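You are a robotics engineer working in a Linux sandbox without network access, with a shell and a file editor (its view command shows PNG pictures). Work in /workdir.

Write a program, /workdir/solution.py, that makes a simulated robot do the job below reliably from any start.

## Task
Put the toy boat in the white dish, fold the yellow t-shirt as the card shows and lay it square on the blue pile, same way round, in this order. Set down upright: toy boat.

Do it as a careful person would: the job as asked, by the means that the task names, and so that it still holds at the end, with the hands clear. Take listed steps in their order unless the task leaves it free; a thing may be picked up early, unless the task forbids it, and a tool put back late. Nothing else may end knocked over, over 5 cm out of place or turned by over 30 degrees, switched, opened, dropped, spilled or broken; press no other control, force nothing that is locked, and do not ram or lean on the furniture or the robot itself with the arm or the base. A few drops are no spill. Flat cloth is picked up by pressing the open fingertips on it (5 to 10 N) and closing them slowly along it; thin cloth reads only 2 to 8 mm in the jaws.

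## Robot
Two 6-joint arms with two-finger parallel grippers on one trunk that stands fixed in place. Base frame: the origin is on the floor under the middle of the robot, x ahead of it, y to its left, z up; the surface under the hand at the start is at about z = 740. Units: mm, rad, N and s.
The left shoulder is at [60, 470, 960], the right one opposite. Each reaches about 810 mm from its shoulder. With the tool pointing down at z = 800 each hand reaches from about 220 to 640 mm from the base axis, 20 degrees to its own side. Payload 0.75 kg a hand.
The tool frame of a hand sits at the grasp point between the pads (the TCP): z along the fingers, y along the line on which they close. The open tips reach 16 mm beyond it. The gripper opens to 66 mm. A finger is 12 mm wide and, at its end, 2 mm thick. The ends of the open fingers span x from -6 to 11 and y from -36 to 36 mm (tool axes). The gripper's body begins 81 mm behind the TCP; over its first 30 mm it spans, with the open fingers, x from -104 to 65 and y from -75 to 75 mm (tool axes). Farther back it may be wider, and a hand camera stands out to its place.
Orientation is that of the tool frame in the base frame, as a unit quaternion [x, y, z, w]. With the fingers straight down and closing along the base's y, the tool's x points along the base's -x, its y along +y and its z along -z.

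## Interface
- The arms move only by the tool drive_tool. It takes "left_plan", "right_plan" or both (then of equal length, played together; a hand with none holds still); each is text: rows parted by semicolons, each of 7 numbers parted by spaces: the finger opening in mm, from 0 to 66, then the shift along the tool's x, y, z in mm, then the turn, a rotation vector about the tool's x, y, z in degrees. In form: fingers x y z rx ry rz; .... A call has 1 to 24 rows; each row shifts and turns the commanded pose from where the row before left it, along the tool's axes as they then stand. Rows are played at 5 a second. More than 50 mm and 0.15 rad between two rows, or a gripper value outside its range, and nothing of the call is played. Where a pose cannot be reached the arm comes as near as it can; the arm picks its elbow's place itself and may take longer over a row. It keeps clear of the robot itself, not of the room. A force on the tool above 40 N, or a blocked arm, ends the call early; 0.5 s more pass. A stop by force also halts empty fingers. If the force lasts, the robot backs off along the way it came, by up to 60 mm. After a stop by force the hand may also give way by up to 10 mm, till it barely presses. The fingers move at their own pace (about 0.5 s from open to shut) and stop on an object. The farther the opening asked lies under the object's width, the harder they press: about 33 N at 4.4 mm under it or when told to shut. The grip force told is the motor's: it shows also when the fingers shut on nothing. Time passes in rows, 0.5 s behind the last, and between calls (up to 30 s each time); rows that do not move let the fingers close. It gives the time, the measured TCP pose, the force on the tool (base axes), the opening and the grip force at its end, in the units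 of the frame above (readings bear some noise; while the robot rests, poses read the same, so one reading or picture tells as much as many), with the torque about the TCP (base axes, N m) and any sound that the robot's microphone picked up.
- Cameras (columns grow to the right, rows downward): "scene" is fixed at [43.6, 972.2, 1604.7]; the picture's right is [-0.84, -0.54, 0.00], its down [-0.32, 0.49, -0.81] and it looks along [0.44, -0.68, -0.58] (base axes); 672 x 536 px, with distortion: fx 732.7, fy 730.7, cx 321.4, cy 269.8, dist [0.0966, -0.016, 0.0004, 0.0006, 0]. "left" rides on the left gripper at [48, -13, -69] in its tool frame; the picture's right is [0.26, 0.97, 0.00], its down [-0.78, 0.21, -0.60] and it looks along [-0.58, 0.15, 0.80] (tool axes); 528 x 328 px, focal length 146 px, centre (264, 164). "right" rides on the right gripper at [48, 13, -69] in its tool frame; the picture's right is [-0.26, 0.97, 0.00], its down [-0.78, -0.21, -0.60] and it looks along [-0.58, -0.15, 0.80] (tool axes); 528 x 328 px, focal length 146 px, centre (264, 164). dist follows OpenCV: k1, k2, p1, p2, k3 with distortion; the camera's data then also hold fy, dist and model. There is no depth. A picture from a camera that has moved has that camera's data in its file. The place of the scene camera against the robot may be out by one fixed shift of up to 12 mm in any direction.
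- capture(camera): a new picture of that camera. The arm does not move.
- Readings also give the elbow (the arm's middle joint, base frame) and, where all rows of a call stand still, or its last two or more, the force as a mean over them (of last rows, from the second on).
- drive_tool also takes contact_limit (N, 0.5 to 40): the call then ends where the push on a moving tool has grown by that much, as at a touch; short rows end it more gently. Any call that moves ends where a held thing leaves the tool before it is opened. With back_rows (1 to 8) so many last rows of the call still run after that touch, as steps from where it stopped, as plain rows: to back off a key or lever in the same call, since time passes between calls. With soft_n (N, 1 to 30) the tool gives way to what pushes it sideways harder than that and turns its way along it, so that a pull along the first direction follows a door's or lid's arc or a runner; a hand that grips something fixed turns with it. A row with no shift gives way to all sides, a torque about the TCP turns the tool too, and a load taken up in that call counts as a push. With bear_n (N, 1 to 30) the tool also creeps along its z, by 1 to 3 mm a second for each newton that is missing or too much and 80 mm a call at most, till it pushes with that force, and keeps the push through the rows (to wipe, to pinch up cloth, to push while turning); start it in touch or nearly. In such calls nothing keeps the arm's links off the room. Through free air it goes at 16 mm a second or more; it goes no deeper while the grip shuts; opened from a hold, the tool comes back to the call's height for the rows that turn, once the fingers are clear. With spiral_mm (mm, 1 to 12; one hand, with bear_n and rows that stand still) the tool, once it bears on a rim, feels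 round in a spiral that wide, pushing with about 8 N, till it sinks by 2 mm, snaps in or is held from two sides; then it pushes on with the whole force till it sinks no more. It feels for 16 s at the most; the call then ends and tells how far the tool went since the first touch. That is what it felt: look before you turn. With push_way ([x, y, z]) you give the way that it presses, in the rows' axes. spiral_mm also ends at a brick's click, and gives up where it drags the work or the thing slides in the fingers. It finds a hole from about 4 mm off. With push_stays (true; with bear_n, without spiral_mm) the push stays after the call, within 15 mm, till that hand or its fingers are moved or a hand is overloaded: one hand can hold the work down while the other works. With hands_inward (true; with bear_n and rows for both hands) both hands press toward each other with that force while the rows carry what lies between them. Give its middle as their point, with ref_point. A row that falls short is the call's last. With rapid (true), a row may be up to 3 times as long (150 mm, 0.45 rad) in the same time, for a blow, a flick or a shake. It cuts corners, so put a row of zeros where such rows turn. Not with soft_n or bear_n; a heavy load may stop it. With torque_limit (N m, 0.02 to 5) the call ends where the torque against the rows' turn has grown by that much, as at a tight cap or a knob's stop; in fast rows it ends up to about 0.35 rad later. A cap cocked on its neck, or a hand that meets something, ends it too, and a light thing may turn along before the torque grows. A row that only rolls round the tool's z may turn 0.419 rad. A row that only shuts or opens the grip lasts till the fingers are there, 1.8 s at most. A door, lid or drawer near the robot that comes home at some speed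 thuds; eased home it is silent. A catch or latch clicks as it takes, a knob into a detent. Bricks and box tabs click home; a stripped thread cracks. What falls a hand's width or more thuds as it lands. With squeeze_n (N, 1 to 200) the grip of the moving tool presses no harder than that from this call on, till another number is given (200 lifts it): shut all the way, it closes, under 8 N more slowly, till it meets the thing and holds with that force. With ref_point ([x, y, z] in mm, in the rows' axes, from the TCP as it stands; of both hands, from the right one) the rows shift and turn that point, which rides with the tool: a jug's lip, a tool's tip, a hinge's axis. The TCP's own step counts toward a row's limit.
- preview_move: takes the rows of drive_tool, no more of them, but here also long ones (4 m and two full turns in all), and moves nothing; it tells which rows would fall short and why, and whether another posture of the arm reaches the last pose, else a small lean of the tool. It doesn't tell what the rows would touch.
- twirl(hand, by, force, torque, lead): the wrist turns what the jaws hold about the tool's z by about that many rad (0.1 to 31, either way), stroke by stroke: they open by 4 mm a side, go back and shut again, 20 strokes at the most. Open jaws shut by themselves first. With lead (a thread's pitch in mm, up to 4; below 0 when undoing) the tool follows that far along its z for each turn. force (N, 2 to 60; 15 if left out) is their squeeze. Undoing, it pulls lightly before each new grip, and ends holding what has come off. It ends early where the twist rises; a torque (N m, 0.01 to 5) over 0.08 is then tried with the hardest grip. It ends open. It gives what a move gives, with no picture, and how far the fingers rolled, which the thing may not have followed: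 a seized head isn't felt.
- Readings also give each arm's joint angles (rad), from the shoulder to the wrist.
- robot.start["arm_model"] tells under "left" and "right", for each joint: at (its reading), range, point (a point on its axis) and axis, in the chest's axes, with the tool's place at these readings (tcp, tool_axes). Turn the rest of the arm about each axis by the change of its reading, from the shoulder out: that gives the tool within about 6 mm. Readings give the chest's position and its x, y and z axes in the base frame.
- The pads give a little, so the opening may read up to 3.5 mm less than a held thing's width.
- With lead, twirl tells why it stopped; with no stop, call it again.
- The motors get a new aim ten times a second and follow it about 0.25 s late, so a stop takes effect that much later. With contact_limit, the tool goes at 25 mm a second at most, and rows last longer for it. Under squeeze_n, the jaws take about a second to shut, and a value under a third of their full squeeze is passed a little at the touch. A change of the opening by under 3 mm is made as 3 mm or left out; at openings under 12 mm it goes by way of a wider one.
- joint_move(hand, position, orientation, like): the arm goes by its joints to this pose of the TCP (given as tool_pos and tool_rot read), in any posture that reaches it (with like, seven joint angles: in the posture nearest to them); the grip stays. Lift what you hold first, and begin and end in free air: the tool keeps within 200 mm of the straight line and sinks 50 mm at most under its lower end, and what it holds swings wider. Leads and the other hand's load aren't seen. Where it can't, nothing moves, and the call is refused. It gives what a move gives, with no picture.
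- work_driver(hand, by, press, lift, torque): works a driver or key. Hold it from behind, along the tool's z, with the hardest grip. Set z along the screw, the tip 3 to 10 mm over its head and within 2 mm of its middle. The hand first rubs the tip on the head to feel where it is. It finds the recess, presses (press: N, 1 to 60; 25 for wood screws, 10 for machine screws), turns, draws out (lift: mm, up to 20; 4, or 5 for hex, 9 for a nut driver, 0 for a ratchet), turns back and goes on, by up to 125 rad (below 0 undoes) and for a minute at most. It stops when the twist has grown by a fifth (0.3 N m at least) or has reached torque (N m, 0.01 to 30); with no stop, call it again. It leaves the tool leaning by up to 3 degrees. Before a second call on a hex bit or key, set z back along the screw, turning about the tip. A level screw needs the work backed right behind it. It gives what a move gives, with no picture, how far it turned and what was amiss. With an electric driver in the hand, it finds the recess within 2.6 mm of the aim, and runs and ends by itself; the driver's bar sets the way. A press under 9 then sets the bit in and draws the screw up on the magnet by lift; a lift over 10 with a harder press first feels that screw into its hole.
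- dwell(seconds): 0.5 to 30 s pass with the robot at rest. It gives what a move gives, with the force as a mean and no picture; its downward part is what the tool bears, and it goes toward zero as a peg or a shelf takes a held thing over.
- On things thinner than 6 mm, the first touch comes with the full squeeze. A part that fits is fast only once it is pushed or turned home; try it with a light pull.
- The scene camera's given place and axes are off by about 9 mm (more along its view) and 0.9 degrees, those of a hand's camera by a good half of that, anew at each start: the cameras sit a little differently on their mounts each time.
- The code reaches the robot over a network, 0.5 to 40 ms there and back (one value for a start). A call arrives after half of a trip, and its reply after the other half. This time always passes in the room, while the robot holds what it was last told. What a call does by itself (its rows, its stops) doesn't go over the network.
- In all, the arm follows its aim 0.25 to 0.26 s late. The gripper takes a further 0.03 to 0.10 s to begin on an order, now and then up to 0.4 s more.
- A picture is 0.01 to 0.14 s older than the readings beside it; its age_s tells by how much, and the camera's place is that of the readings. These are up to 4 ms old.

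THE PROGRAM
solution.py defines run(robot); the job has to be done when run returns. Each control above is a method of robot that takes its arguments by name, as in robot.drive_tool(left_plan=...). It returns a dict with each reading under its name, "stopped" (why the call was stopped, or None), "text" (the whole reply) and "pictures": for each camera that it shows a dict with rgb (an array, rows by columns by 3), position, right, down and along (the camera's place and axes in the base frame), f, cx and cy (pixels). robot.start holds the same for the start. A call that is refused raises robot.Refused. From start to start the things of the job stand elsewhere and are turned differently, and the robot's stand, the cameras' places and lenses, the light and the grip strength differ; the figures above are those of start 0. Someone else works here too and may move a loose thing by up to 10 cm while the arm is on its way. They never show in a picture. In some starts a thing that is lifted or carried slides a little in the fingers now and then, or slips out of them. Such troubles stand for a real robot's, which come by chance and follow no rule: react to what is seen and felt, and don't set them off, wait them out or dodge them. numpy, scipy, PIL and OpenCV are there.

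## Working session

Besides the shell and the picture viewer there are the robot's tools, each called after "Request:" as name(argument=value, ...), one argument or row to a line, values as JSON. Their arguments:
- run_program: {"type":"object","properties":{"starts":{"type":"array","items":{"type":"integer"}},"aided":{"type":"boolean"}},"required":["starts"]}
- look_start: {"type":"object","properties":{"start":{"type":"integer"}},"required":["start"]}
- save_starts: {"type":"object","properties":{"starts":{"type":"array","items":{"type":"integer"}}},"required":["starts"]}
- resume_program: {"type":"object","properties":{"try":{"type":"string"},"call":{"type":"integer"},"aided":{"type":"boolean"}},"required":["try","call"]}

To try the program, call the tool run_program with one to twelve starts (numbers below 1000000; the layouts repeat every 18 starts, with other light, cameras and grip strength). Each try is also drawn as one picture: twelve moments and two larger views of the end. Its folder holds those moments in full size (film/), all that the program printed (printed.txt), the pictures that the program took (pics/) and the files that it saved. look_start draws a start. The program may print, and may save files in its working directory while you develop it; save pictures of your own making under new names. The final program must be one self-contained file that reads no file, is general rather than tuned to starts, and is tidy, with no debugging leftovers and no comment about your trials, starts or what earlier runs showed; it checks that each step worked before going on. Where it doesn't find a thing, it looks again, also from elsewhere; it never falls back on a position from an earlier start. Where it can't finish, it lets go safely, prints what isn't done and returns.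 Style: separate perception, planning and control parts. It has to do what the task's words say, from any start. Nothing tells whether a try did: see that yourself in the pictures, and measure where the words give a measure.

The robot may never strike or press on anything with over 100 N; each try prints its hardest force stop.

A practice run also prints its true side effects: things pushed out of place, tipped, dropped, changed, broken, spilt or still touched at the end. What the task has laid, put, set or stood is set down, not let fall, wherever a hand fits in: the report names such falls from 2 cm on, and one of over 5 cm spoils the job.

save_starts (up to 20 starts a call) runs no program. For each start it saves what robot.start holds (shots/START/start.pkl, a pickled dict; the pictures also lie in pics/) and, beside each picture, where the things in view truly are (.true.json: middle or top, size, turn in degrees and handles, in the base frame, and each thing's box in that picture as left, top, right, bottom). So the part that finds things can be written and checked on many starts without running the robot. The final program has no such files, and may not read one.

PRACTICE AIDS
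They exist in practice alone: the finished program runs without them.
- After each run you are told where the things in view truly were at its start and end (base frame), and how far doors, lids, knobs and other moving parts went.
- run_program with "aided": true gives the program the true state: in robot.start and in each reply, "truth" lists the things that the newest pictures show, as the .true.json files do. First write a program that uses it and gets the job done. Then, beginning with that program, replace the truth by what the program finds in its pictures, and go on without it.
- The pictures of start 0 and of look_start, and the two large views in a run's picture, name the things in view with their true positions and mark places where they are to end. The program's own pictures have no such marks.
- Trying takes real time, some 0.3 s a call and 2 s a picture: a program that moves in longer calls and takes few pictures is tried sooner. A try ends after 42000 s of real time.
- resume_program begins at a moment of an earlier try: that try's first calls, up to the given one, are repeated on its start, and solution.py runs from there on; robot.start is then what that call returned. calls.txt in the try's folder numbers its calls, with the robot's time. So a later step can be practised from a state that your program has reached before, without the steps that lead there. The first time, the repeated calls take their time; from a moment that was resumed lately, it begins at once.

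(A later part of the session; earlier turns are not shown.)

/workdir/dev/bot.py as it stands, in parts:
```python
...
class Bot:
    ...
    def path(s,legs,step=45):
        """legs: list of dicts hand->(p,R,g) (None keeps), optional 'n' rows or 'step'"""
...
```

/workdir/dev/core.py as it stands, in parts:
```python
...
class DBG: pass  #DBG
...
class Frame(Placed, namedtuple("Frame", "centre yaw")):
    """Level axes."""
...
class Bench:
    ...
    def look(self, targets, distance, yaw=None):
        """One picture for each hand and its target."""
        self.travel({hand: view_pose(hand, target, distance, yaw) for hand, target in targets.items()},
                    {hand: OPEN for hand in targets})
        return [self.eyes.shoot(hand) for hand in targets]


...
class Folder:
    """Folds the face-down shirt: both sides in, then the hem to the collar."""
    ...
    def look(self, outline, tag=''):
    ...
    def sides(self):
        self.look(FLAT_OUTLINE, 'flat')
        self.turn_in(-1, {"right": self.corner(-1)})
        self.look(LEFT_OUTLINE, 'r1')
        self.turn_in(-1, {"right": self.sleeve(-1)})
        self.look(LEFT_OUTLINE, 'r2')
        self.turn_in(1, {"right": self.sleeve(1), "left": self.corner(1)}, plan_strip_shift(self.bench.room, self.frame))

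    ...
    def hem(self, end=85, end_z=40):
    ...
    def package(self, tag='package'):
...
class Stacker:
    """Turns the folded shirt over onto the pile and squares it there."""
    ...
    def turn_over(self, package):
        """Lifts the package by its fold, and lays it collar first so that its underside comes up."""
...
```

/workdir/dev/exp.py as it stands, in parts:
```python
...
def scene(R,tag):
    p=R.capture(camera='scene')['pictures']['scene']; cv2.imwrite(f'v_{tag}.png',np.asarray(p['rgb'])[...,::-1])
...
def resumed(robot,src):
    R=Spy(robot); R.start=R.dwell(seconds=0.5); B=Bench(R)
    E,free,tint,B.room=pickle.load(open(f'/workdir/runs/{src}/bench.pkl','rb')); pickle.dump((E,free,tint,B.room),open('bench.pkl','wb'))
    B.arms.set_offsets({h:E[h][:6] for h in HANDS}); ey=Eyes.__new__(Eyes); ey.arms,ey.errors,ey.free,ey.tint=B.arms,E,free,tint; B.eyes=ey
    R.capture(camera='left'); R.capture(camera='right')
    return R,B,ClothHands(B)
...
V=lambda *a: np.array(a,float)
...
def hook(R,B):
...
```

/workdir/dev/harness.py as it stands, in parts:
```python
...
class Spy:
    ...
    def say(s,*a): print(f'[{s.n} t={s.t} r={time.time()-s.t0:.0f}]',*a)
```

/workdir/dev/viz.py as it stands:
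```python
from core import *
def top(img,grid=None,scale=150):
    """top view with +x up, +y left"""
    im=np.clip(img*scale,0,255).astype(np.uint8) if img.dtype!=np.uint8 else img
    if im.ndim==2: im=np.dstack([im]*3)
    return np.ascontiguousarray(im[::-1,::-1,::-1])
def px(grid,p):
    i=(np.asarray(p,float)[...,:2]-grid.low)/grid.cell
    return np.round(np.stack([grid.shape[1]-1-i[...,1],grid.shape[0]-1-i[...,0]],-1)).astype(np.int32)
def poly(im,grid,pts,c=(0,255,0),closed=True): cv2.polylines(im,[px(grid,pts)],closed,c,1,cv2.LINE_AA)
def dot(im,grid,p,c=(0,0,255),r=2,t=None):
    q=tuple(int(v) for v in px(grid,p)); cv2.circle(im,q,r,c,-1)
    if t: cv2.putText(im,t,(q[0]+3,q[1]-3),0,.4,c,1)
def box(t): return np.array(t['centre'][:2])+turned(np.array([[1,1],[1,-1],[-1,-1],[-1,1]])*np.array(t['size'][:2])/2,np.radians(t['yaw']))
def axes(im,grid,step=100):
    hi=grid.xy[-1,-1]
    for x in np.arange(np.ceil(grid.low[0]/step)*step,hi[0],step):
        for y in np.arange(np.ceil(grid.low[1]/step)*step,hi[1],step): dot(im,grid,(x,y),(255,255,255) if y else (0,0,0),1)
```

```bash
cd /workdir; cat dev/src/p80_fold.py dev/src/p85_stack.py dev/exp.py dev/mock.py dev/t14.py
```

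```text
# ======================================================================================
# The job: folding the shirt
# ======================================================================================

LEFT_OUTLINE = np.vstack([COLLAR, SHOULDER_SEAM, SIDE_SEAM, HEM[HEM[:, 1] > -60]])


class Folder:
    """Folds the face-down shirt: both sides in, then the hem to the collar."""

    def __init__(self, bench, hands, frame):
        self.bench, self.hands, self.frame = bench, hands, frame
        self.half = bench.room.pile.size[1] / 2 + 3
        self.cloth = None

    def look(self, outline, tag=''):
        shots = []
        for u in (70, 320):
            shots += self.bench.look({"right": at_height(self.frame.world((u, 0)), TABLE_Z)}, 400, self.frame.yaw)
        self.cloth = Cloth(shots, self.bench.room, TABLE_Z + 10)
        self.frame = self.cloth.fit(outline, self.frame)
        print('frame', self.frame.centre, round(np.degrees(self.frame.yaw), 1), ' '.join('%d:%d/%d' % (u, self.cloth.edge(self.frame, u, 1), self.cloth.edge(self.frame, u, -1)) for u in range(40, 440, 40)))  #DBG
        DBG.show(tag, self.cloth, [], [self.frame.world(outline)] + [self.frame.world(traced([(0, v), (432, v)])) for v in (-self.half, self.half)])  #DBG

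    def corner(self, side):
        return self.frame.local(self.cloth.farthest(turned((1, side), self.frame.yaw), band=26))

    def sleeve(self, side):
        """The outermost place on a sleeve that the fingers can get at."""
        cloth, room = self.cloth, self.bench.room
        rim = cloth.points[(np.abs(cloth.depth(cloth.points) - 12) < 2) & (cloth.points[:, 0] > 215)
                           & (room.pile.distance(cloth.points) > 36)]
        local = self.frame.local(rim)
        return local[np.argmax(side * local[:, 1] - 0.012 * (local[:, 0] - 130) ** 2)]

    def turn_in(self, side, points, shift=(0, 0)):
        """Folds one side over its fold line, holding it at {hand: point}; the shirt is first drawn along by `shift`."""
        hands, frame, ends, heights = self.hands, self.frame, {}, {}
        hands.pinch({hand: Grasp(frame.world(point), frame.yaw - side * np.pi / 2) for hand, point in points.items()})
        if norm(shift) > 0:
            hands.carry(hands.shift(UP * 15, 15), hands.shift(at_height(shift, 0), 16))
            self.frame = frame = Frame(frame.centre + shift, frame.yaw)
        for hand, (u, v) in points.items():
            flap = side * v - self.half
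            ends[hand] = frame.world((u - 6, side * (self.half - 0.86 * flap - (22 if u > 300 else 0))))
            heights[hand] = max(0.72 * flap, 50)
        hands.carry(hands.arc(ends, heights, TABLE_Z + 13))
        hands.release(opening=24, away=dict.fromkeys(points, turned((0, -10 * side), frame.yaw)))

    def sides(self):
        self.look(FLAT_OUTLINE, 'flat')
        self.turn_in(-1, {"right": self.corner(-1)})
        self.look(LEFT_OUTLINE, 'r1')
        self.turn_in(-1, {"right": self.sleeve(-1)})
        self.look(LEFT_OUTLINE, 'r2')
        self.turn_in(1, {"right": self.sleeve(1), "left": self.corner(1)}, plan_strip_shift(self.bench.room, self.frame))

    def strip(self):
        return np.vstack([COLLAR, HEM[np.abs(HEM[:, 1]) < 60]] + [traced([(60, v), (400, v)], 20) for v in (-self.half, self.half)])

    def hem(self, end=85, end_z=40):
        self.look(self.strip(), 'strip')
        hands, frame = self.hands, self.frame
        corners = {"left": self.corner(1), "right": self.corner(-1)}
        print('hem', corners)  #DBG
        hands.pinch({"left": Grasp(frame.world(corners["left"]), frame.yaw + np.pi, frame.yaw - 1.2),
                     "right": Grasp(frame.world(corners["right"]), frame.yaw + np.pi / 2, frame.yaw)}, 40)
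        start, middle = np.mean(list(corners.values()), axis=0)
        frame, span = Frame(frame.world((0, middle)), frame.yaw), hands.span()
        hands.carry(*(hands.pair(frame, u, span, TABLE_Z + height, step) for u, height, step in
                      ((start - 15, 30, 15), (start - 150, 150, 25), (end + 110, 150, 25), (end + 15, end_z + 15, 25), (end, end_z, 12))))
        DBG.scene('hemdown')  #DBG
        hands.release(opening=24, away=dict.fromkeys(HANDS, turned((-8, 0), frame.yaw)))

    def package(self, tag='package'):
        shots = self.bench.look({"right": at_height(self.frame.world((70, 0)), TABLE_Z)}, 400, self.frame.yaw)
        self.cloth = Cloth(shots, self.bench.room, TABLE_Z + 14)
        box = package_box(self.cloth, self.frame.yaw)
        print('package', box)  #DBG
        DBG.show(tag, self.cloth, [], [traced(np.vstack([box.corners(), box.corners()[:1]]))])  #DBG
        return box


def package_box(cloth, yaw):
    """The folded shirt's rectangle, with its first side about along `yaw`."""
    box = Box.around(CLOTH.xy[CLOTH.opened(CLOTH.fill(hull(CLOTH, cloth.mask)), 40)])
    quarters = int(np.round(wrap(yaw - box.yaw) / (np.pi / 2)))
    return Box(box.centre, wrap(box.yaw + quarters * np.pi / 2), box.size[::-1] if quarters % 2 else box.size)


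# ======================================================================================
# The job: onto the pile
# ======================================================================================

class Stacker:
    """Turns the folded shirt over onto the pile and squares it there."""

    def __init__(self, bench, hands):
        self.bench, self.hands = bench, hands

    def turn_over(self, package):
        """Lifts the package by its fold, and lays it collar first so that its underside comes up."""
        hands, length, top = self.hands, package.size[0], self.bench.room.pile_z
        edge, half = length / 2 - EDGE_INSET, package.size[1] / 2 - 22
        hands.pinch({hand: Grasp(package.world((edge, -MIRROR[hand] * half)), package.yaw + np.pi, package.yaw + MIRROR[hand] * np.pi / 2)
                     for hand in HANDS}, 48)
        span = hands.span() + 10
        lay = plan_pile_lay(self.bench.room, length, span)
        hands.carry(*(hands.pair(package, u, span, z, step) for u, z, step in
                      ((edge - 10, TABLE_Z + 50, 17), (0, TABLE_Z + length - 20, 25), (-30, top + length + 20, 22))))
        DBG.scene('up')  #DBG
        over, *down = laying_path(length)
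        hands.carry(hands.pair(lay, over[0], span, top + over[1], over[2]))
        DBG.scene('over')  #DBG
        hands.carry(*(hands.pair(lay, u, span, top + height, step) for u, height, step in down))
        print('laid', *[(hands.arms.tip(h) - hands.tips[h], hands.arms.opening[h]) for h in HANDS])  #DBG
        hands.release(opening=44, away=dict.fromkeys(HANDS, turned((-6, 0), lay.yaw)))
        return lay

    def look(self, near, tag='pile'):
        room = self.bench.room
        shots = self.bench.look({"left": at_height(near.centre - (40, 0), room.pile_z)}, 380, 0.0)
        cloth = Cloth(shots, room, room.pile_z + 10)
        box = package_box(cloth, near.yaw)
        print('on pile', box, room.pile)  #DBG
        DBG.show(tag, cloth, [], [traced(np.vstack([b.corners(), b.corners()[:1]])) for b in (box, room.pile)])  #DBG
        return box


import sys; sys.path.insert(0,'/workdir/dev')
from harness import *
from core import *
from viz import *
import traceback
WORK=Grid((120,-460),(720,480),1.25)
def overview(B,R,tag,c=-140,z=745):
    S=[]
    for x in (250,490):
        S+=B.look({'left':np.array([x,c+150,z]),'right':np.array([x,c-150,z])},400,0.0)
    save(B,R,tag,S,z); return S
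def save(B,R,tag,S,z=745):
    m,q=mosaic(S,WORK,z); im=top(m,scale=170); axes(im,WORK); t=R.truth.get('yellow t-shirt')
    if t:
        for i,p in enumerate(t['own_corners']): dot(im,WORK,p,t=str(i))
        dot(im,WORK,t['neck'],t='n')
    cv2.imwrite(f'm_{tag}.png',im)
    slim=[]
    for s in S:
        import copy; s=copy.copy(s); s.colour=s.colour.astype(np.float16); s.free=s.free.astype(np.float16); slim.append(s)
    pickle.dump((slim,t,B.room),open(f's_{tag}.pkl','wb'))
    R.say(tag,{k:v for k,v in (t or {}).items() if k not in('box','name','corners')})
def scene(R,tag):
    p=R.capture(camera='scene')['pictures']['scene']; cv2.imwrite(f'v_{tag}.png',np.asarray(p['rgb'])[...,::-1])
def prefix(robot,boat=True):
    R=Spy(robot); B=Bench(R); S=B.survey(); pickle.dump(B.dump+(R.truth,),open('survey.pkl','wb')); R.say('surveyed')
    pickle.dump((B.eyes.errors,B.eyes.free,B.eyes.tint,B.room),open('bench.pkl','wb'))
    if boat:
        try: BoatJob(B,S).run()
        except Exception: traceback.print_exc(file=sys.stdout)
        R.say('boat done',R.truth.get('toy boat'))
    return R,B,S
def keys(R):
    t=R.truth['yellow t-shirt']; return np.array(t['own_corners']),np.array(t['neck']),np.array(t['centre'])

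def resumed(robot,src):
    R=Spy(robot); R.start=R.dwell(seconds=0.5); B=Bench(R)
    E,free,tint,B.room=pickle.load(open(f'/workdir/runs/{src}/bench.pkl','rb')); pickle.dump((E,free,tint,B.room),open('bench.pkl','wb'))
    B.arms.set_offsets({h:E[h][:6] for h in HANDS}); ey=Eyes.__new__(Eyes); ey.arms,ey.errors,ey.free,ey.tint=B.arms,E,free,tint; B.eyes=ey
    R.capture(camera='left'); R.capture(camera='right')
    return R,B,ClothHands(B)
def two(x,y,s,z): return {'left':np.array([x,y+s/2,z],float),'right':np.array([x,y-s/2,z],float)}
def arc(C,ends,height,step=22,n=6,zend=752):
    t=C.tips(); L=[]
    for a in np.linspace(0,np.pi,n+1)[1:]:
        L.append(C.leg({h:at_height(t[h][:2]+(ends[h][:2]-t[h][:2])*(1-np.cos(a))/2,745+(zend-745)*min(1,2*a/np.pi)+(height[h] if isinstance(height,dict) else height)*np.sin(a)) for h in ends},step))
    return L
def near(B,R,tag,p=(400,-150),hand='right'):
    S=B.look({hand:np.array([p[0]-110,p[1],745.])},400,0.0)+B.look({hand:np.array([p[0]+110,p[1],745.])},400,0.0); save(B,R,tag,S); return S
def ymask(S,grid=WORK,z=748):
    m,q=mosaic(S,grid,z); return ndimage.binary_fill_holes(largest(grid.closed(grid.opened(is_yellow(m)&(q>0),3),4)))
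def one(B,R,tag,p,d=330,hand='right',z=748):
    S=B.look({hand:at_height(p,745.)},d,0.0); save(B,R,tag,S,z); return S
V=lambda *a: np.array(a,float)
RUN=int(os.getcwd().split('/')[-1].split('_')[0]) if '_start' in os.getcwd() else 0
def show(R,tag,cl,S,B,marks=(),lines=()):
    G=Grid((120,-520),(720,420),1.5); m,q=mosaic(S,G,cl.z if hasattr(cl,'z') else 750); im=top(m,scale=170); axes(im,G); t=R.truth.get('yellow t-shirt')
    if t:
        for i,p in enumerate(t['own_corners']): dot(im,G,p,t=str(i))
        dot(im,G,t['neck'],t='n')
    for p in marks: dot(im,G,p,(255,0,0),3)
    for L in lines:
        for p in L: dot(im,G,p,(0,150,0),1)
    cv2.imwrite(f'm_{tag}.png',im); import copy; slim=[]
    for s in S:
        s=copy.copy(s); s.colour=s.colour.astype(np.float16); s.free=s.free.astype(np.float16); slim.append(s)
    pickle.dump((slim,t,B.room),open(f's_{tag}.pkl','wb'))
    R.say(tag,*[(t or {}).get(k) for k in('own_corners','neck','top_z')])
def load(f):
    S,t,room=pickle.load(open(f'/workdir/runs/{f}.pkl','rb'))
    for s in S: s.colour=s.colour.astype(np.float32); s.free=s.free.astype(np.float32)
    return S,t,room

def hook(R,B):
    n=[0]
    def sh(tag,cl,marks=(),lines=()):
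        n[0]+=1; show(R,f'{n[0]:02d}{tag}',cl,cl.shots,B,marks,lines)
    def sc(tag):
        n[0]+=1; scene(R,f'{n[0]:02d}{tag}'); t=R.truth.get('yellow t-shirt') or {}
        R.say(tag,t.get('own_corners'),t.get('neck'),*[B.arms.tip(h) for h in HANDS],list(B.arms.opening.values()))
    DBG.show=sh; DBG.scene=sc; DBG.R=R
from exp import *
import io,contextlib,core
class Fake:
    """A robot that follows its commands exactly; records the closest approach of the two grippers."""
    class Refused(Exception): pass
    def __init__(s):
        s.P={h:parked(h) for h in HANDS}; s.o={h:66. for h in HANDS}; s.t=0.; s.held=0.; s.start=s.last=s.reply(); s.near=1e9; s.lean=0; s.trace=[]
    def reply(s):
        r={'time_s':s.t,'stopped':None,'text':''}
        for h in HANDS: r.update({h+'_tool_pos':s.P[h].p,h+'_tool_rot':Rotation.from_matrix(s.P[h].R).as_quat(),h+'_opening':max(s.o[h],3.),h+'_wrist_force':[0,0,0],h+'_grasp_force':0})
        s.last=r; return r
    def drive_tool(s,**kw):
        rows={h:[np.array(r.split(),float) for r in kw[h+'_plan'].split(';')] for h in HANDS if h+'_plan' in kw}
        n=len(list(rows.values())[0]); k=3 if kw.get('rapid') else 1; t=s.t
        for i in range(n):
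            for h in rows:
                r=rows[h][i]; assert norm(r[1:4])<=50*k and np.radians(norm(r[4:]))<=0.15*k,(r,kw.keys())
                s.P[h]=Pose(s.P[h].p+s.P[h].R@r[1:4],s.P[h].R@from_rotvec(np.radians(r[4:]))); s.o[h]=r[0]
            b={h:[s.P[h].p+s.P[h].R@np.array(c) for c in itertools.product((-90,0,65),(-70,0,70),(-85,-130))] for h in HANDS}
            s.near=min(s.near,norm(np.array(b['left'])[:,None]-np.array(b['right'])).min()); s.trace.append(dict(s.P))
        s.t+=n*0.2+0.5
        if min(s.o.values())<1: s.held+=s.t-t
        return s.reply()
    def joint_move(s,hand,position,orientation):
        s.P[hand]=Pose(np.array(position),Rotation.from_quat(orientation).as_matrix()); s.t+=0.8; return s.reply()
def bench(room):
    R=Fake(); B=Bench(R); B.room=room; B.arms.adrift=set()
    class E:
        def shoot(s,h): return None
    B.eyes=E(); DBG.show=lambda *a,**k:None; DBG.scene=lambda *a:None
    return R,B,ClothHands(B)
def fake(poly):
    c=Cloth.__new__(Cloth); c.mask=CLOTH.fill(np.asarray(poly,float)); c.points=CLOTH.xy[c.mask]; c.depth_map=CLOTH.depth(c.mask); return c
rooms=pickle.load(open('rooms.pkl','rb'))
from mock import *
rng=np.random.default_rng(int(sys.argv[1]) if len(sys.argv)>1 else 0)
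for s,(room,heap) in rooms.items():
    room=room._replace(pile_z=782.); R,B,C=bench(room); o=io.StringIO(); err=''; t0=time.time()
    with contextlib.redirect_stdout(o):
        try:
            S=Spreader(B,C); f=S.flat; f=Frame(f.centre+rng.normal(0,8,2)+(8,-12),f.yaw+rng.normal(0.03,0.03))
            F=Folder(B,C,f)
            def look(outline,tag=''):
                for u in (70,320): B.look({"right": at_height(F.frame.world((u, 0)), TABLE_Z)}, 400, F.frame.yaw)
                F.cloth=fake(F.frame.world(SHIRT_FOOTPRINT if tag!='strip' else [(0,93),(432,80),(432,-80),(0,-93)]))
            F.look=look; F.sides(); F.hem()
            box=Box(f.world((112,0)),f.yaw,V(224,186)); K=Stacker(B,C); lay=K.turn_over(box)
            B.look({"left": at_height(lay.centre - (40, 0), room.pile_z)}, 380, 0.0)
            err='off %s %.0f'%(lay.centre-room.pile.centre,np.degrees(lay.yaw-room.pile.yaw))
        except Exception as e: err=' '.join(l.split(', in ')[-1] for l in traceback.format_exc().splitlines() if ', in ' in l)+repr(e)+o.getvalue()[-200:]
    print(s,f.centre,round(np.degrees(f.yaw)),'t %.0f held %.0f near %.0f'%(R.t,R.held,min(hand_gap(*p.values()) for p in R.trace)),round(time.time()-t0,1),err)
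```

```bash
cd /workdir; cat dev/src/p40_see.py dev/src/p45_find.py dev/src/p47_shirt.py
```

```text
# ======================================================================================
# Perception: views from above
# ======================================================================================

def clear_of_fingers(shots):
    """The part of a hand camera's picture that its open fingers leave free."""
    stack = np.array([cv2.blur(shot.rgb, (3, 3)) for shot in shots]).astype(int)
    level = stack.max(axis=3)
    black = (level < 90) & (level - stack.min(axis=3) < 12 + level // 8)
    fingers = (black.mean(axis=0) > 0.7).astype(np.uint8)
    fingers[:70] = 0
    fingers = cv2.dilate(cv2.morphologyEx(fingers, cv2.MORPH_OPEN, np.ones((3, 3))), np.ones((11, 11)))
    return np.cumsum(fingers, axis=0) == 0


class Grid:
    """Square cells over a part of the table; rows run along x, columns along y."""

    def __init__(self, low, high, cell):
        self.low, self.cell = np.array(low, float), cell
        self.shape = tuple(np.ceil((np.array(high) - self.low) / cell).astype(int) + 1)
        self.xy = self.low + np.moveaxis(np.indices(self.shape), 0, -1) * cell

    @classmethod
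    def around(cls, centre, radius, cell):
        return cls(np.asarray(centre)[:2] - radius, np.asarray(centre)[:2] + radius, cell)

    def sample(self, values, points, outside=0.0):
        index = (np.asarray(points, float)[..., :2] - self.low) / self.cell
        flat = ndimage.map_coordinates(np.asarray(values, np.float32), index.reshape(-1, 2).T, order=1, cval=outside)
        return flat.reshape(index.shape[:-1])

    def fill(self, polygon):
        mask = np.zeros(self.shape, np.uint8)
        corners = np.round((np.asarray(polygon)[:, 1::-1] - self.low[::-1]) / self.cell * 16).astype(np.int32)
        return cv2.fillPoly(mask, [corners], 1, shift=4) > 0

    def depth(self, mask):
        """Distance to the mask's outline: positive inside it, negative outside."""
        inner, outer = (cv2.distanceTransform(m.astype(np.uint8), cv2.DIST_L2, 0) for m in (mask, ~mask))
        return np.clip((inner - outer + np.where(mask, -0.5, 0.5)) * self.cell, -2000, 2000)

    def disc(self, radius):
        size = 2 * int(round(radius / self.cell)) + 1
        return cv2.getStructuringElement(cv2.MORPH_ELLIPSE, (size, size))

    def opened(self, mask, radius):
        return cv2.morphologyEx(mask.astype(np.uint8), cv2.MORPH_OPEN, self.disc(radius)) > 0

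    def closed(self, mask, radius):
        return cv2.morphologyEx(mask.astype(np.uint8), cv2.MORPH_CLOSE, self.disc(radius)) > 0

    def area(self, mask):
        return mask.sum() * self.cell ** 2


def largest(mask):
    labels, count = ndimage.label(mask)
    return labels == 1 + np.bincount(labels.ravel())[1:].argmax() if count else mask


def flatten(shot, grid, z):
    """A picture laid onto the level plane at z, and how well it shows each cell (0: not at all)."""
    points = at_height(grid.xy, z)
    pixels = shot.project(points).astype(np.float32)
    picture = cv2.remap(shot.colour, pixels, None, cv2.INTER_CUBIC)
    seen = cv2.remap(shot.free, pixels, None, cv2.INTER_LINEAR)
    sight = shot.position - points
    steepness = np.maximum(sight[..., 2], 0) / norm(sight)
    return picture, (seen * steepness ** 4 * (300 / norm(sight)) ** 2).astype(np.float32)


def mosaic(shots, grid, z, sharpness=4):
    """The pictures merged on a level plane, each cell mostly from the one that shows it best."""
    total, weights = np.zeros(grid.shape + (3,)), np.zeros(grid.shape)
    for shot in shots:
        picture, quality = flatten(shot, grid, z)
        weight = quality.astype(float) ** sharpness
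        total += picture * weight[..., None]
        weights += weight
    return (total / np.maximum(weights, 1e-300)[..., None]).astype(np.float32), weights ** (1 / sharpness)


def table_colour(rgb, free):
    """The commonest bright and nearly neutral colour in a picture."""
    pixels = rgb[free].astype(float)[::7] + 1
    top = pixels.max(axis=1)
    pale = pixels[(top > 60) & (top - pixels.min(axis=1) < 0.3 * top)]
    return np.median(pale, axis=0) if len(pale) > 300 else None


class Eyes:
    """Takes calibrated pictures whose colours are scaled so that the table is near (1, 1, 1)."""

    def __init__(self, arms, shots, errors):
        self.arms, self.errors = arms, errors
        self.free, self.tint = {}, {}
        for hand in HANDS:
            own = [shot for shot in shots if shot.hand == hand]
            clear = clear_of_fingers(own)
            inside = cv2.distanceTransform(np.pad(clear, 1).astype(np.uint8), cv2.DIST_L2, 3)[1:-1, 1:-1]
            self.free[hand] = np.clip((inside - 2) / 14, 0, 1)
            colours = [table_colour(shot.rgb, clear) for shot in own]
            self.tint[hand] = np.median([c for c in colours if c is not None], axis=0)
        for shot in shots:
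            self.develop(shot)

    def develop(self, shot):
        shot.colour = (shot.rgb / self.tint[shot.hand]).astype(np.float32)
        level = shot.colour.max(axis=2)
        black = (level < 0.42) & (level - shot.colour.min(axis=2) < 0.06 + 0.15 * level)
        black = cv2.dilate(cv2.morphologyEx(black.astype(np.uint8), cv2.MORPH_OPEN, np.ones((5, 5))), np.ones((5, 5)))
        shot.free = self.free[shot.hand] * np.where(black, 0.05, 1).astype(np.float32)
        return shot.place(self.errors[shot.hand])

    def shoot(self, hand):
        return self.develop(self.arms.capture(hand))


# ======================================================================================
# Perception: the things on the table
# ======================================================================================

class Placed:
    """Converts between the table's axes and those of a thing with a `centre` and a `yaw`."""

    def local(self, points):
        return turned(np.asarray(points)[..., :2] - self.centre, -self.yaw)

    def world(self, points):
        return self.centre + turned(points, self.yaw)


class Frame(Placed, namedtuple("Frame", "centre yaw")):
    """Level axes."""


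class Box(Placed, namedtuple("Box", "centre yaw size")):
    """A level rectangle; its first side runs along `yaw`."""

    @classmethod
    def around(cls, points):
        centre, size, angle = cv2.minAreaRect(np.asarray(points, np.float32))
        box = cls(np.array(centre), np.radians(angle), np.array(size))
        return box if size[0] >= size[1] else cls(box.centre, box.yaw + np.pi / 2, box.size[::-1])

    def reversed(self):
        return self._replace(yaw=wrap(self.yaw + np.pi))

    def corners(self, margin=0.0):
        return self.world(np.array([[1, 1], [1, -1], [-1, -1], [-1, 1]]) * (self.size / 2 + margin))

    def distance(self, points):
        """Distance to the rectangle's outline, negative inside it."""
        beyond = np.abs(self.local(points)) - self.size / 2
        return norm(np.maximum(beyond, 0)) + np.minimum(beyond.max(axis=-1), 0)


def excess(picture, channel, over):
    """By which share of it one colour channel exceeds another."""
    return (picture[..., channel] - picture[..., over]) / (np.maximum(picture[..., channel], 0) + 0.05)


def is_red(picture):
    return excess(picture, 0, 1) > 0.45


def is_blue(picture):
    return excess(picture, 2, 0) > 0.3


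def is_yellow(picture):
    return (excess(picture, 1, 2) > 0.37) & ~is_red(picture)


def blobs(mask):
    labels, count = ndimage.label(mask)
    return [labels == label for label in range(1, count + 1)]


def hull(grid, mask):
    return cv2.convexHull(grid.xy[mask].astype(np.float32))[:, 0].astype(float)


ROOM = Grid((40, -860), (960, 700), 4.0)
BENCH = Grid((120, -620), (840, 580), 2.5)


def find_table(shots):
    """The outline of the table top."""
    picture, _ = mosaic(shots, ROOM, TABLE_Z)
    level = picture.max(axis=2)
    pale = (level > 0.55) & (level - picture.min(axis=2) < 0.16 * level)
    top = largest(ROOM.opened(pale | is_blue(picture) | is_yellow(picture), 24))
    return hull(ROOM, top) if top.any() else None


def find_card(points):
    """The ground that the leaning card stands on, from points on its printed face."""
    points = points[(points[:, 2] > TABLE_Z + 40) & (points[:, 2] < TABLE_Z + 280) & (norm(points[:, :2]) < 1200)]
    if len(points) < 60:
        return None
    trios = points[np.random.default_rng(0).integers(len(points), size=(300, 3))]
    normals = np.cross(trios[:, 1] - trios[:, 0], trios[:, 2] - trios[:, 0])
    near = np.abs(((points[:, None] - trios[:, 0]) * unit(normals)).sum(axis=2)) < 8
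    face = points[near[:, np.argmax(near.sum(axis=0) * (norm(normals) > 1))]]
    middle = face.mean(axis=0)
    normal = np.linalg.svd(face - middle, full_matrices=False)[2][2]
    normal *= np.sign(-normal[:2] @ middle[:2])
    back = -unit(normal[:2])
    foot = middle[:2] - back * (middle[2] - TABLE_Z) * normal[2] / norm(normal[:2])
    low, high = np.percentile((face[:, :2] - foot) @ left_of(back), [1, 99])
    return Box(foot + back * 85 + left_of(back) * (low + high) / 2, heading(back), np.array([170, high - low + 90]))


def find_pile(shots, z):
    """The top shirt of the blue pile; the box's yaw points to its collar."""
    rough = largest(ROOM.opened(is_blue(mosaic(shots, ROOM, z)[0]), 32))
    if ROOM.area(rough) < 15000:
        return None
    grid = Grid.around(ROOM.xy[rough].mean(axis=0), 210, 1.5)
    picture, _ = mosaic(shots, grid, z)
    blue = largest(grid.opened(is_blue(picture), 4))
    lit = picture[..., 2] > 0.55 * np.median(picture[blue, 2])
    top = ndimage.binary_fill_holes(largest(grid.opened(blue & lit, 4)))
    pile = Box.around(grid.xy[top])
    along, across = np.moveaxis(pile.local(grid.xy), -1, 0)
    neckline = grid.fill(hull(grid, top)) & ~top & (np.abs(across) < pile.size[1] / 4)
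    return pile if np.sign(along[neckline]).sum() > 0 else pile.reversed()


def find_dish(shots, grid, keep_out):
    """The rim of the dish: the bright, rounded rectangle that best stands out from the table."""
    picture, quality = mosaic(shots, grid, TABLE_Z + 18)
    white = cv2.GaussianBlur(picture.min(axis=2), None, 0.7)
    best, best_contrast = None, 1.08
    for level in np.arange(0.85, 1.7, 0.05):
        bright = grid.opened(ndimage.binary_fill_holes((white > level) & (quality > 0)), 12)
        for blob in blobs(bright):
            if not 5000 < grid.area(blob) < 25000:
                continue
            box = Box.around(grid.xy[blob])
            if (grid.area(blob) < 0.85 * box.size.prod() or box.size[0] > 1.7 * box.size[1]
                    or any(thing.distance(box.centre) < 30 for thing in keep_out)):
                continue
            inner, outer = (grid.sample(white, np.linspace(c, np.roll(c, 1, axis=0), 14)[2:-2]).mean(axis=0)
                            for c in (box.corners(-2), box.corners(5)))
            contrast = np.sort(inner / np.maximum(outer, 0.1))[:2].mean()
            if contrast > best_contrast:
                best, best_contrast = box, contrast
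    return best


def find_boat(shots, grid, deck_z):
    """The boat's hull: a red blob of its size that isn't a print on the shirt. Yaw points to the bow."""
    picture, _ = mosaic(shots, grid, deck_z)
    red, yellow = is_red(picture), is_yellow(picture)
    hulls = []
    for blob in blobs(grid.closed(red, 10)):
        if grid.area(blob) > 200:
            box = Box.around(grid.xy[blob])
            around = np.abs(box.distance(grid.xy) - 12) < 8
            if 25 < box.size[0] < 100 and 14 < box.size[1] < 60 and yellow[around].mean() < 0.5:
                hulls.append(blob)
    if not hulls:
        return None
    points = grid.xy[grid.fill(hull(grid, max(hulls, key=np.sum)))]
    yaw = heading(np.linalg.eigh(np.cov(points.T))[1][:, 1])
    low, high = (f(turned(points, -yaw), axis=0) for f in (np.min, np.max))
    boat = Box(turned((low + high) / 2, yaw), yaw, high - low)
    return boat if boat.local(points)[:, 0].mean() < 0 else boat.reversed()


def find_yellow(shots, room, z):
    """Where the yellow shirt lies, as a mask on the ROOM grid."""
    yellow = is_yellow(mosaic(shots, ROOM, z)[0]) & (room.card.distance(ROOM.xy) > 0)
    yellow &= ROOM.depth(ROOM.fill(room.table)) > -40
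    return ndimage.binary_fill_holes(largest(ROOM.closed(ROOM.opened(yellow, 8), 8)))


Room = namedtuple("Room", "table card pile pile_z dish")


# ======================================================================================
# Perception: the yellow shirt
# ======================================================================================
# The shirt's frame has its origin between the collar's tips; u runs to the hem, v to the left.

LENGTH, HALF_WIDTH, ARMPIT = 432.0, 158.0, 185.0
CLOTH = Grid((60, -620), (780, 520), 2.0)


def traced(corners, spacing=10.0):
    """Evenly spaced points along a polyline."""
    corners = np.asarray(corners, float)
    way = np.concatenate([[0], np.cumsum(norm(np.diff(corners, axis=0)))])
    at = np.linspace(0, way[-1], int(way[-1] / spacing) + 2)
    return np.column_stack([np.interp(at, way, corners[:, k]) for k in (0, 1)])


def mirrored(points):
    return np.asarray(points, float) * [1, -1]


HALF_COLLAR = traced([(13, 0), (10, 25), (1, 49), (15, 65)], 5)
COLLAR = np.vstack([HALF_COLLAR, mirrored(HALF_COLLAR)])
SHOULDER_SEAM = traced([(20, 75), (30, 100), (42, 130)])
SIDE_SEAM = traced([(ARMPIT + 20, HALF_WIDTH), (LENGTH - 30, HALF_WIDTH)])
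HEM = traced([(LENGTH, -130), (LENGTH, 130)])
FLAT_OUTLINE = np.vstack([COLLAR, SHOULDER_SEAM, mirrored(SHOULDER_SEAM), SIDE_SEAM, mirrored(SIDE_SEAM), HEM])


HEM_END = np.vstack([HEM, SIDE_SEAM[-12:], mirrored(SIDE_SEAM[-12:])])
HEM_PANEL = Grid((LENGTH - 130, -130), (LENGTH - 34, 130), 4.0).xy.reshape(-1, 2)

Grasp = namedtuple("Grasp", "point inward facing", defaults=(None,))


class Cloth:
    """The yellow shirt as seen from above. Its outline is what the pictures agree on at height z."""

    def __init__(self, shots, room, z):
        self.shots, self.z = shots, z  #DBG
        own = (room.card.distance(CLOTH.xy) > 0) & (room.dish.distance(CLOTH.xy) > -5)
        off_pile = room.pile.distance(CLOTH.xy) > 12
        votes, prints, weights = np.zeros((3,) + CLOTH.shape)
        for shot in shots:
            picture, quality = flatten(shot, CLOTH, z)
            yellow = CLOTH.opened(is_yellow(picture) & own & (quality > 0), 2)
            coloured = is_red(picture) & own | is_blue(picture) & off_pile
            printed = coloured & (CLOTH.depth(yellow) > -30) & (room.dish.distance(CLOTH.xy) > 0)
            shirt = CLOTH.closed(yellow | printed, 4)
            shirt |= (CLOTH.depth(CLOTH.depth(shirt) > -70) > 70) & (CLOTH.depth(CLOTH.opened(printed, 4)) > -80)
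            votes += quality * ndimage.binary_fill_holes(shirt)
            prints += quality * printed
            weights += quality
        self.mask = ndimage.binary_fill_holes(largest(CLOTH.opened(votes > 0.72 * weights, 4)))
        self.printed = CLOTH.area(self.mask & (prints > 0.4 * weights))
        self.depth_map = CLOTH.depth(self.mask)
        self.points = CLOTH.xy[self.mask]
        self.shade = np.log(np.maximum(mosaic(shots, CLOTH, z)[0][..., :2].mean(axis=2), 0.02))

    def depth(self, points):
        return CLOTH.sample(self.depth_map, points, -500.0)

    def fit(self, outline, guess):
        """The frame near `guess` that lays the outline's points best onto the cloth's edge."""
        def misses(x):
            return self.depth(Frame(x[:2], x[2] / 200).world(outline))

        x = np.append(guess.centre, guess.yaw * 200)
        for scale in (25.0, 8.0, 3.0):
            x = least_squares(misses, x, loss="cauchy", f_scale=scale, diff_step=None,
                              jac=lambda x: np.array([misses(x + h) - misses(x - h) for h in np.eye(3)]).T / 2).x
        return Frame(x[:2], x[2] / 200)

    def agreement(self, outline, frame, within=9.0):
        """The share of an outline that lies on the cloth's edge."""
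        return np.mean(np.abs(self.depth(frame.world(outline))) < within)

    def creasing(self, points):
        """How strongly folds show in the shading at these points; about 0.04 for smooth cloth."""
        relief = cv2.GaussianBlur(self.shade, None, 1.0) - cv2.GaussianBlur(self.shade, None, 4.0)
        return np.percentile(np.abs(CLOTH.sample(relief, points)), 97)

    def outline(self):
        """Points round the cloth, 4 mm apart and anticlockwise, and the inward normal at each."""
        cells = max(cv2.findContours(self.mask.astype(np.uint8), cv2.RETR_EXTERNAL, cv2.CHAIN_APPROX_NONE)[0], key=len)
        ring = CLOTH.xy[cells[:, 0, 1], cells[:, 0, 0]]
        ring = ndimage.gaussian_filter1d(traced(np.vstack([ring, ring[:1]]), 4.0)[:-1], 2.0, axis=0, mode="wrap")
        return ring, turned(unit(np.roll(ring, -2, axis=0) - np.roll(ring, 2, axis=0)), np.pi / 2)

    def stitched_edge(self):
        """The longest stretch of the outline that has a hem's stitching beside it, as points."""
        ring, inward = self.outline()
        shade = CLOTH.sample(self.shade, ring[:, None] + inward[:, None] * np.arange(1.0, 27.0)[:, None])
        line = np.minimum(shade[:, :-10], shade[:, 10:]) - shade[:, 5:-5]
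        line = ndimage.median_filter(ndimage.uniform_filter1d(line, 5, axis=0, mode="wrap").max(axis=1), 9, mode="wrap")
        bend = np.abs(wrap(np.roll(heading(inward.T), 4) - np.roll(heading(inward.T), -4)))
        stitched = (line > 0.022) & (bend < 0.6)
        start = np.argmin(stitched)
        return np.roll(ring, -start, axis=0)[largest(np.roll(stitched, -start))]

    def tips(self):
        """The corners and lobes that stick out, as (tip, inward direction, sharpness)."""
        cover = cv2.filter2D(self.mask.astype(np.float32), -1, CLOTH.disc(44) / CLOTH.disc(44).sum())
        rim = CLOTH.xy[self.mask & (self.depth_map < 3)]
        sharpness = 0.5 - CLOTH.sample(cover, rim)
        found = []
        for k in np.argsort(-sharpness):
            if sharpness[k] > 0.1 and all(norm(rim[k] - tip) > 55 for tip, _, _ in found):
                near = self.points[norm(self.points - rim[k]) < 44]
                found.append((rim[k], heading(near.mean(axis=0) - rim[k]), sharpness[k]))
        return found

    def find_hem(self):
        """The shirt's frame by its hem and the side seams next to it, and how well they fit."""
        best, best_score = None, 0.0
        for (a, _, _), (b, _, _) in itertools.permutations(self.tips(), 2):
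            if 1.6 * HALF_WIDTH < norm(a - b) < 2.2 * HALF_WIDTH:
                yaw = heading(a - b) - np.pi / 2
                frame = Frame((a + b) / 2 - LENGTH * direction(yaw), yaw)
                score = np.mean(self.depth(frame.world(HEM_PANEL)) > 0) ** 2
                if score > 0.6:
                    frame = self.fit(HEM_END, frame)
                    score *= self.agreement(HEM_END, frame, 14.0) * min(0.06 / self.creasing(frame.world(HEM_PANEL)), 1)
                    if score > best_score:
                        best, best_score = frame, score
        return best, best_score

    def edge(self, frame, u, side):
        """How far the cloth reaches to one side of a frame's axis at u (side +1: left, -1: right)."""
        local = frame.local(self.points)
        return (side * local[np.abs(local[:, 0] - u) < 6, 1]).max(initial=0.0)

    def farthest(self, way, among=None, band=18.0):
        """A point just inside the cloth where it reaches out farthest in a direction."""
        points = self.points if among is None else self.points[among]
        reach = points @ unit(way)
        tip = points[np.argmax(reach)]
        return points[(reach > reach.max() - band) & (norm(points - tip) < 2.5 * band)].mean(axis=0)
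```

```bash
cd /workdir/dev; python3 build.py; time python3 t14.py 0; cat harness.py o.sh cl.py ed.py build.py
```

```text
0 [ 239.  -263.1] 31 t 100 held 37 near 16 1.0 off [  0. -20.] -12
1 [ 238.8 -266.3] 30 t 100 held 37 near 16 1.2 off [ 0. -5.] -2
2 [ 248.4 -278.4] 32 t 99 held 36 near 14 1.0 off [0. 0.] 0
3 [ 197.9 -321. ] 27 t 59 held 17 near 17 0.7 <module> hem pinchMishap('the cloth is out of reach')80., 740.]), array([ 0. , -0. ,  3.4]), 177, 34) ('left', 3.0, 0, array([503.7,  -9.2, 740. ]), array([-0. ,  0. ,  3.4]), -33, 21)
hem {'left': array([420.8,  68.8]), 'right': array([420.2, -68.6])}

4 [ 189.4 -335.8] 34 t 103 held 39 near 14 1.3 off [0. 0.] 0
5 [ 232.1 -266.4] 29 t 100 held 37 near 14 1.2 off [  0. -20.] -8
6 [ 241.3 -283.7] 32 t 99 held 36 near 15 1.0 off [0. 0.] 0
7 [ 248.9 -267.3] 30 t 100 held 37 near 14 1.0 off [  0. -85.] -4
8 [ 245.2 -261.2] 28 t 100 held 37 near 14 1.1 off [   0. -115.] -12
9 [ 230.6 -265.7] 30 t 100 held 37 near 14 1.0 off [  0. -10.] -10
10 [ 229.9 -263.7] 29 t 100 held 37 near 17 1.0 off [  0. -25.] -8
11 [ 242.3 -296.3] 36 t 99 held 36 near 17 1.0 off [  0. -10.] -10
12 [ 214.8 -269. ] 28 t 64 held 18 near 15 0.8 <module> hem carry move _interpolate _feasibleOutOfReach('a move would make the hands meet'), -0. ,  4.5]), -32, 45) ('right', 3.0, 0, array([ 627.6, -101.8,  740. ]), array([0. , 0. , 4.5]), 28, 41)
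HANDS MEET {'left': array([ 281., -132.,  795.]), 'right': array([ 345.2, -252.4,  795. ])}

13 [ 249.9 -272.1] 32 t 99 held 36 near 16 1.5 off [0. 0.] 0
14 [ 242.8 -285.7] 33 t 56 held 15 near 19 1.1 <module> hem pinchMishap('the cloth is out of reach')28., -46., 740.]), array([0. , 0. , 3.4]), 3, 28) ('left', 3.0, 0, array([512.7,  58.6, 740. ]), array([-0. ,  0. ,  3.4]), 18, 14)
hem {'left': array([419.6,  68.9]), 'right': array([419.5, -68.2])}

15 [ 235.5 -250.3] 33 t 87 held 31 near 15 1.8 <module> turn_over carry move _interpolate _feasibleOutOfReach("a move would leave the arms' reach")) Box(centre=array([355.6, 304.9]), yaw=np.float64(-0.2851708900515221), size=array([218.2, 182.6])) 41.21447229008282
UNREACHABLE {'right': (array([238.2, 260.1, 796. ]), array([ 0.1,  0.3, -1. ]))}

16 [ 246.4 -275.5] 33 t 100 held 37 near 15 1.7 off [  0. -10.] -6
17 [ 228.3 -262. ] 31 t 99 held 35 near 14 1.3 off [  0. -30.] -12
import re,os,sys,time,pickle,json
os.environ['OMP_NUM_THREADS']=os.environ['OPENBLAS_NUM_THREADS']='1'
import numpy as np, cv2
cv2.setNumThreads(1)
np.set_printoptions(precision=1,suppress=True,linewidth=220)
class Spy:
    def __init__(s,robot):
        s._r=robot; s.start=robot.start; s.Refused=robot.Refused; s.n=0; s.t0=time.time(); s.t=robot.start.get('time_s',0)
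        s.truth={}; s._truth(robot.start); s.f=open('calls.log','w',buffering=1); s.limit=1e9; s.tx=open('texts.log','w',buffering=1)
        sys.stdout=open('out.txt','w',buffering=1)
        s.no=int(os.getcwd().split('start')[-1].split('_')[0])
    def _truth(s,r):
        seen=set()
        for t in r.get('truth',[]):
            k=t['name']+('_top' if 'top' in t else '')
            if k=='folded blue t-shirt' and t['centre'][2]<760: continue
            s.truth[k]=t
    def __getattr__(s,name):
        f=getattr(s._r,name)
        def g(**kw):
            if time.time()-s.t0>s.limit: raise SystemExit
            r=f(**kw); s.n+=1; s._truth(r); s.t=r.get('time_s',s.t); s.last=r
            s.f.write(json.dumps(dict(n=s.n,name=name,real=round(time.time()-s.t0,1),kw=kw,r={k:v for k,v in r.items() if k not in('pictures','text','truth')},shirt=s.truth.get('yellow t-shirt') if name=='capture' else None))+'\n')
            if name!='capture': s.tx.write(f'{s.n} {name} '+' '.join(k for k in kw if 'plan' not in k)+' | '+' / '.join(l for l in r.get('text','').split('\n') if not re.match(r'(left|right|chest|time_s|truth)[_ :]',l))[:600]+'\n')
            if r.get('stopped'): s.say('STOPPED',r['stopped'])
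            return r
        return g
    def say(s,*a): print(f'[{s.n} t={s.t} r={time.time()-s.t0:.0f}]',*a)
#!/bin/bash
for d in "$@"; do echo "== $d"; sed 's/array//g; s/np.float64//g; s/[()]//g; s/  */ /g' /workdir/runs/$d/out.txt | cut -c1-${W:-230} | grep -v "${X:-^boat\|^grip\|^down}"; done
import json,sys
run,a,b=sys.argv[1],int(sys.argv[2]),int(sys.argv[3]); h=sys.argv[4] if len(sys.argv)>4 else 'right'
t0=r0=0
for l in open(f'/workdir/runs/{run}/calls.log'):
    d=json.loads(l); r=d['r']; p=d['kw'].get(h+'_plan','')
    if 'time_s' not in r: r0=d['real']; continue
    if a<=d['n']<=b: print(d['n'],d['name'][:5],'dt %.1f real %.0f'%(r['time_s']-t0,d['real']-r0),' '.join(x.split()[0][:-2] for x in p.split(';')[:8]) if p else '',*[k for k in d['kw'] if 'plan' not in k and d['name']=='drive_tool'],'|',r[h+'_opening'],r[h+'_grasp_force'],r[h+'_tool_pos'],r[h+'_wrist_force'])
    t0=r['time_s']; r0=d['real']
def sub(p,*pairs):
    p='/workdir/dev/src/'+p; s=open(p).read()
    for a,b in zip(pairs[::2],pairs[1::2]):
        assert a in s,(p,a[:60]); s=s.replace(a,b,1)
    open(p,'w').write(s)
def between(p,a,b,new):
    p='/workdir/dev/src/'+p; s=open(p).read(); i=s.index(a); j=s.index(b,i) if b else len(s)
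    open(p,'w').write(s[:i]+new+s[j:])
import glob,re,sys
src=''.join(open(f).read() for f in sorted(glob.glob('/workdir/dev/src/p*.py')))
open('/workdir/dev/core.py','w').write(src)
final=''.join(l for l in src.splitlines(True) if '#DBG' not in l).rstrip()+'\n'
open('/workdir/dev/final.py','w').write(final)
real	0m21.171s
user	0m21.043s
sys	0m0.124s
```

```bash
cd /workdir; cat > solution.py <<'E'
import sys; sys.path.insert(0,'/workdir/dev')
from exp import *
def run(robot):
    R,B,C=resumed(robot,'022_start2'); hook(R,B); B.room=B.room._replace(pile_z=782.)
    try:
        F=Folder(B,C,Frame(V(243.7,-296.4),0.601)); F.sides(); F.hem(); box=F.package(); DBG.scene('end')
        K=Stacker(B,C); lay=K.turn_over(box); K.look(lay); DBG.scene('laid')
    except Exception: traceback.print_exc(file=sys.stdout)
    R.say('end')
E
```

```text
(no output)
```

Request:
resume_program(
  try="022_start2",
  call=141,
  aided=true,
)

```text
start 2: the program ran to its end; ended at 301 s after 91 calls; force stops 0; side effects: none; picture: runs/024_start2/film.png
truly, at the start (base frame, mm): toy boat middle [470.0, -258.0, 757.0], turned 90.0 degrees; white dish top [627.0, 130.0, 745.0], turned -109.0 degrees; yellow t-shirt middle [367.0, -85.0, 768.0], its own corners (two of the hem, then the upper outer ends) [[309.0, -55.0, 742.0], [319.0, -146.0, 742.0], [343.0, -179.0, 741.0], [341.0, 5.0, 741.0]], the middle of its top edge [461.0, -126.0, 742.0], 20% lying open; folded blue t-shirt middle [360.0, 198.0, 771.0], turned -80.0 degrees; folded blue t-shirt middle [362.0, 196.0, 750.0], turned -82.0 degrees; white dish middle [627.0, 130.0, 751.0], turned -109.0 degrees
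truly, at the end (base frame, mm): toy boat middle [631.0, 130.0, 762.0], turned 148.0 degrees; white dish top [627.0, 130.0, 745.0], turned -109.0 degrees; yellow t-shirt middle [331.0, 191.0, 797.0], its own corners (two of the hem, then the upper outer ends) [[382.0, 291.0, 785.0], [408.0, 175.0, 801.0], [345.0, 178.0, 803.0], [363.0, 193.0, 787.0]], the middle of its top edge [440.0, 220.0, 783.0], 30% lying open; folded blue t-shirt middle [360.0, 198.0, 771.0], turned -80.0 degrees; folded blue t-shirt middle [362.0, 196.0, 750.0], turned -82.0 degrees; white dish middle [627.0, 130.0, 751.0], turned -109.0 degrees
```

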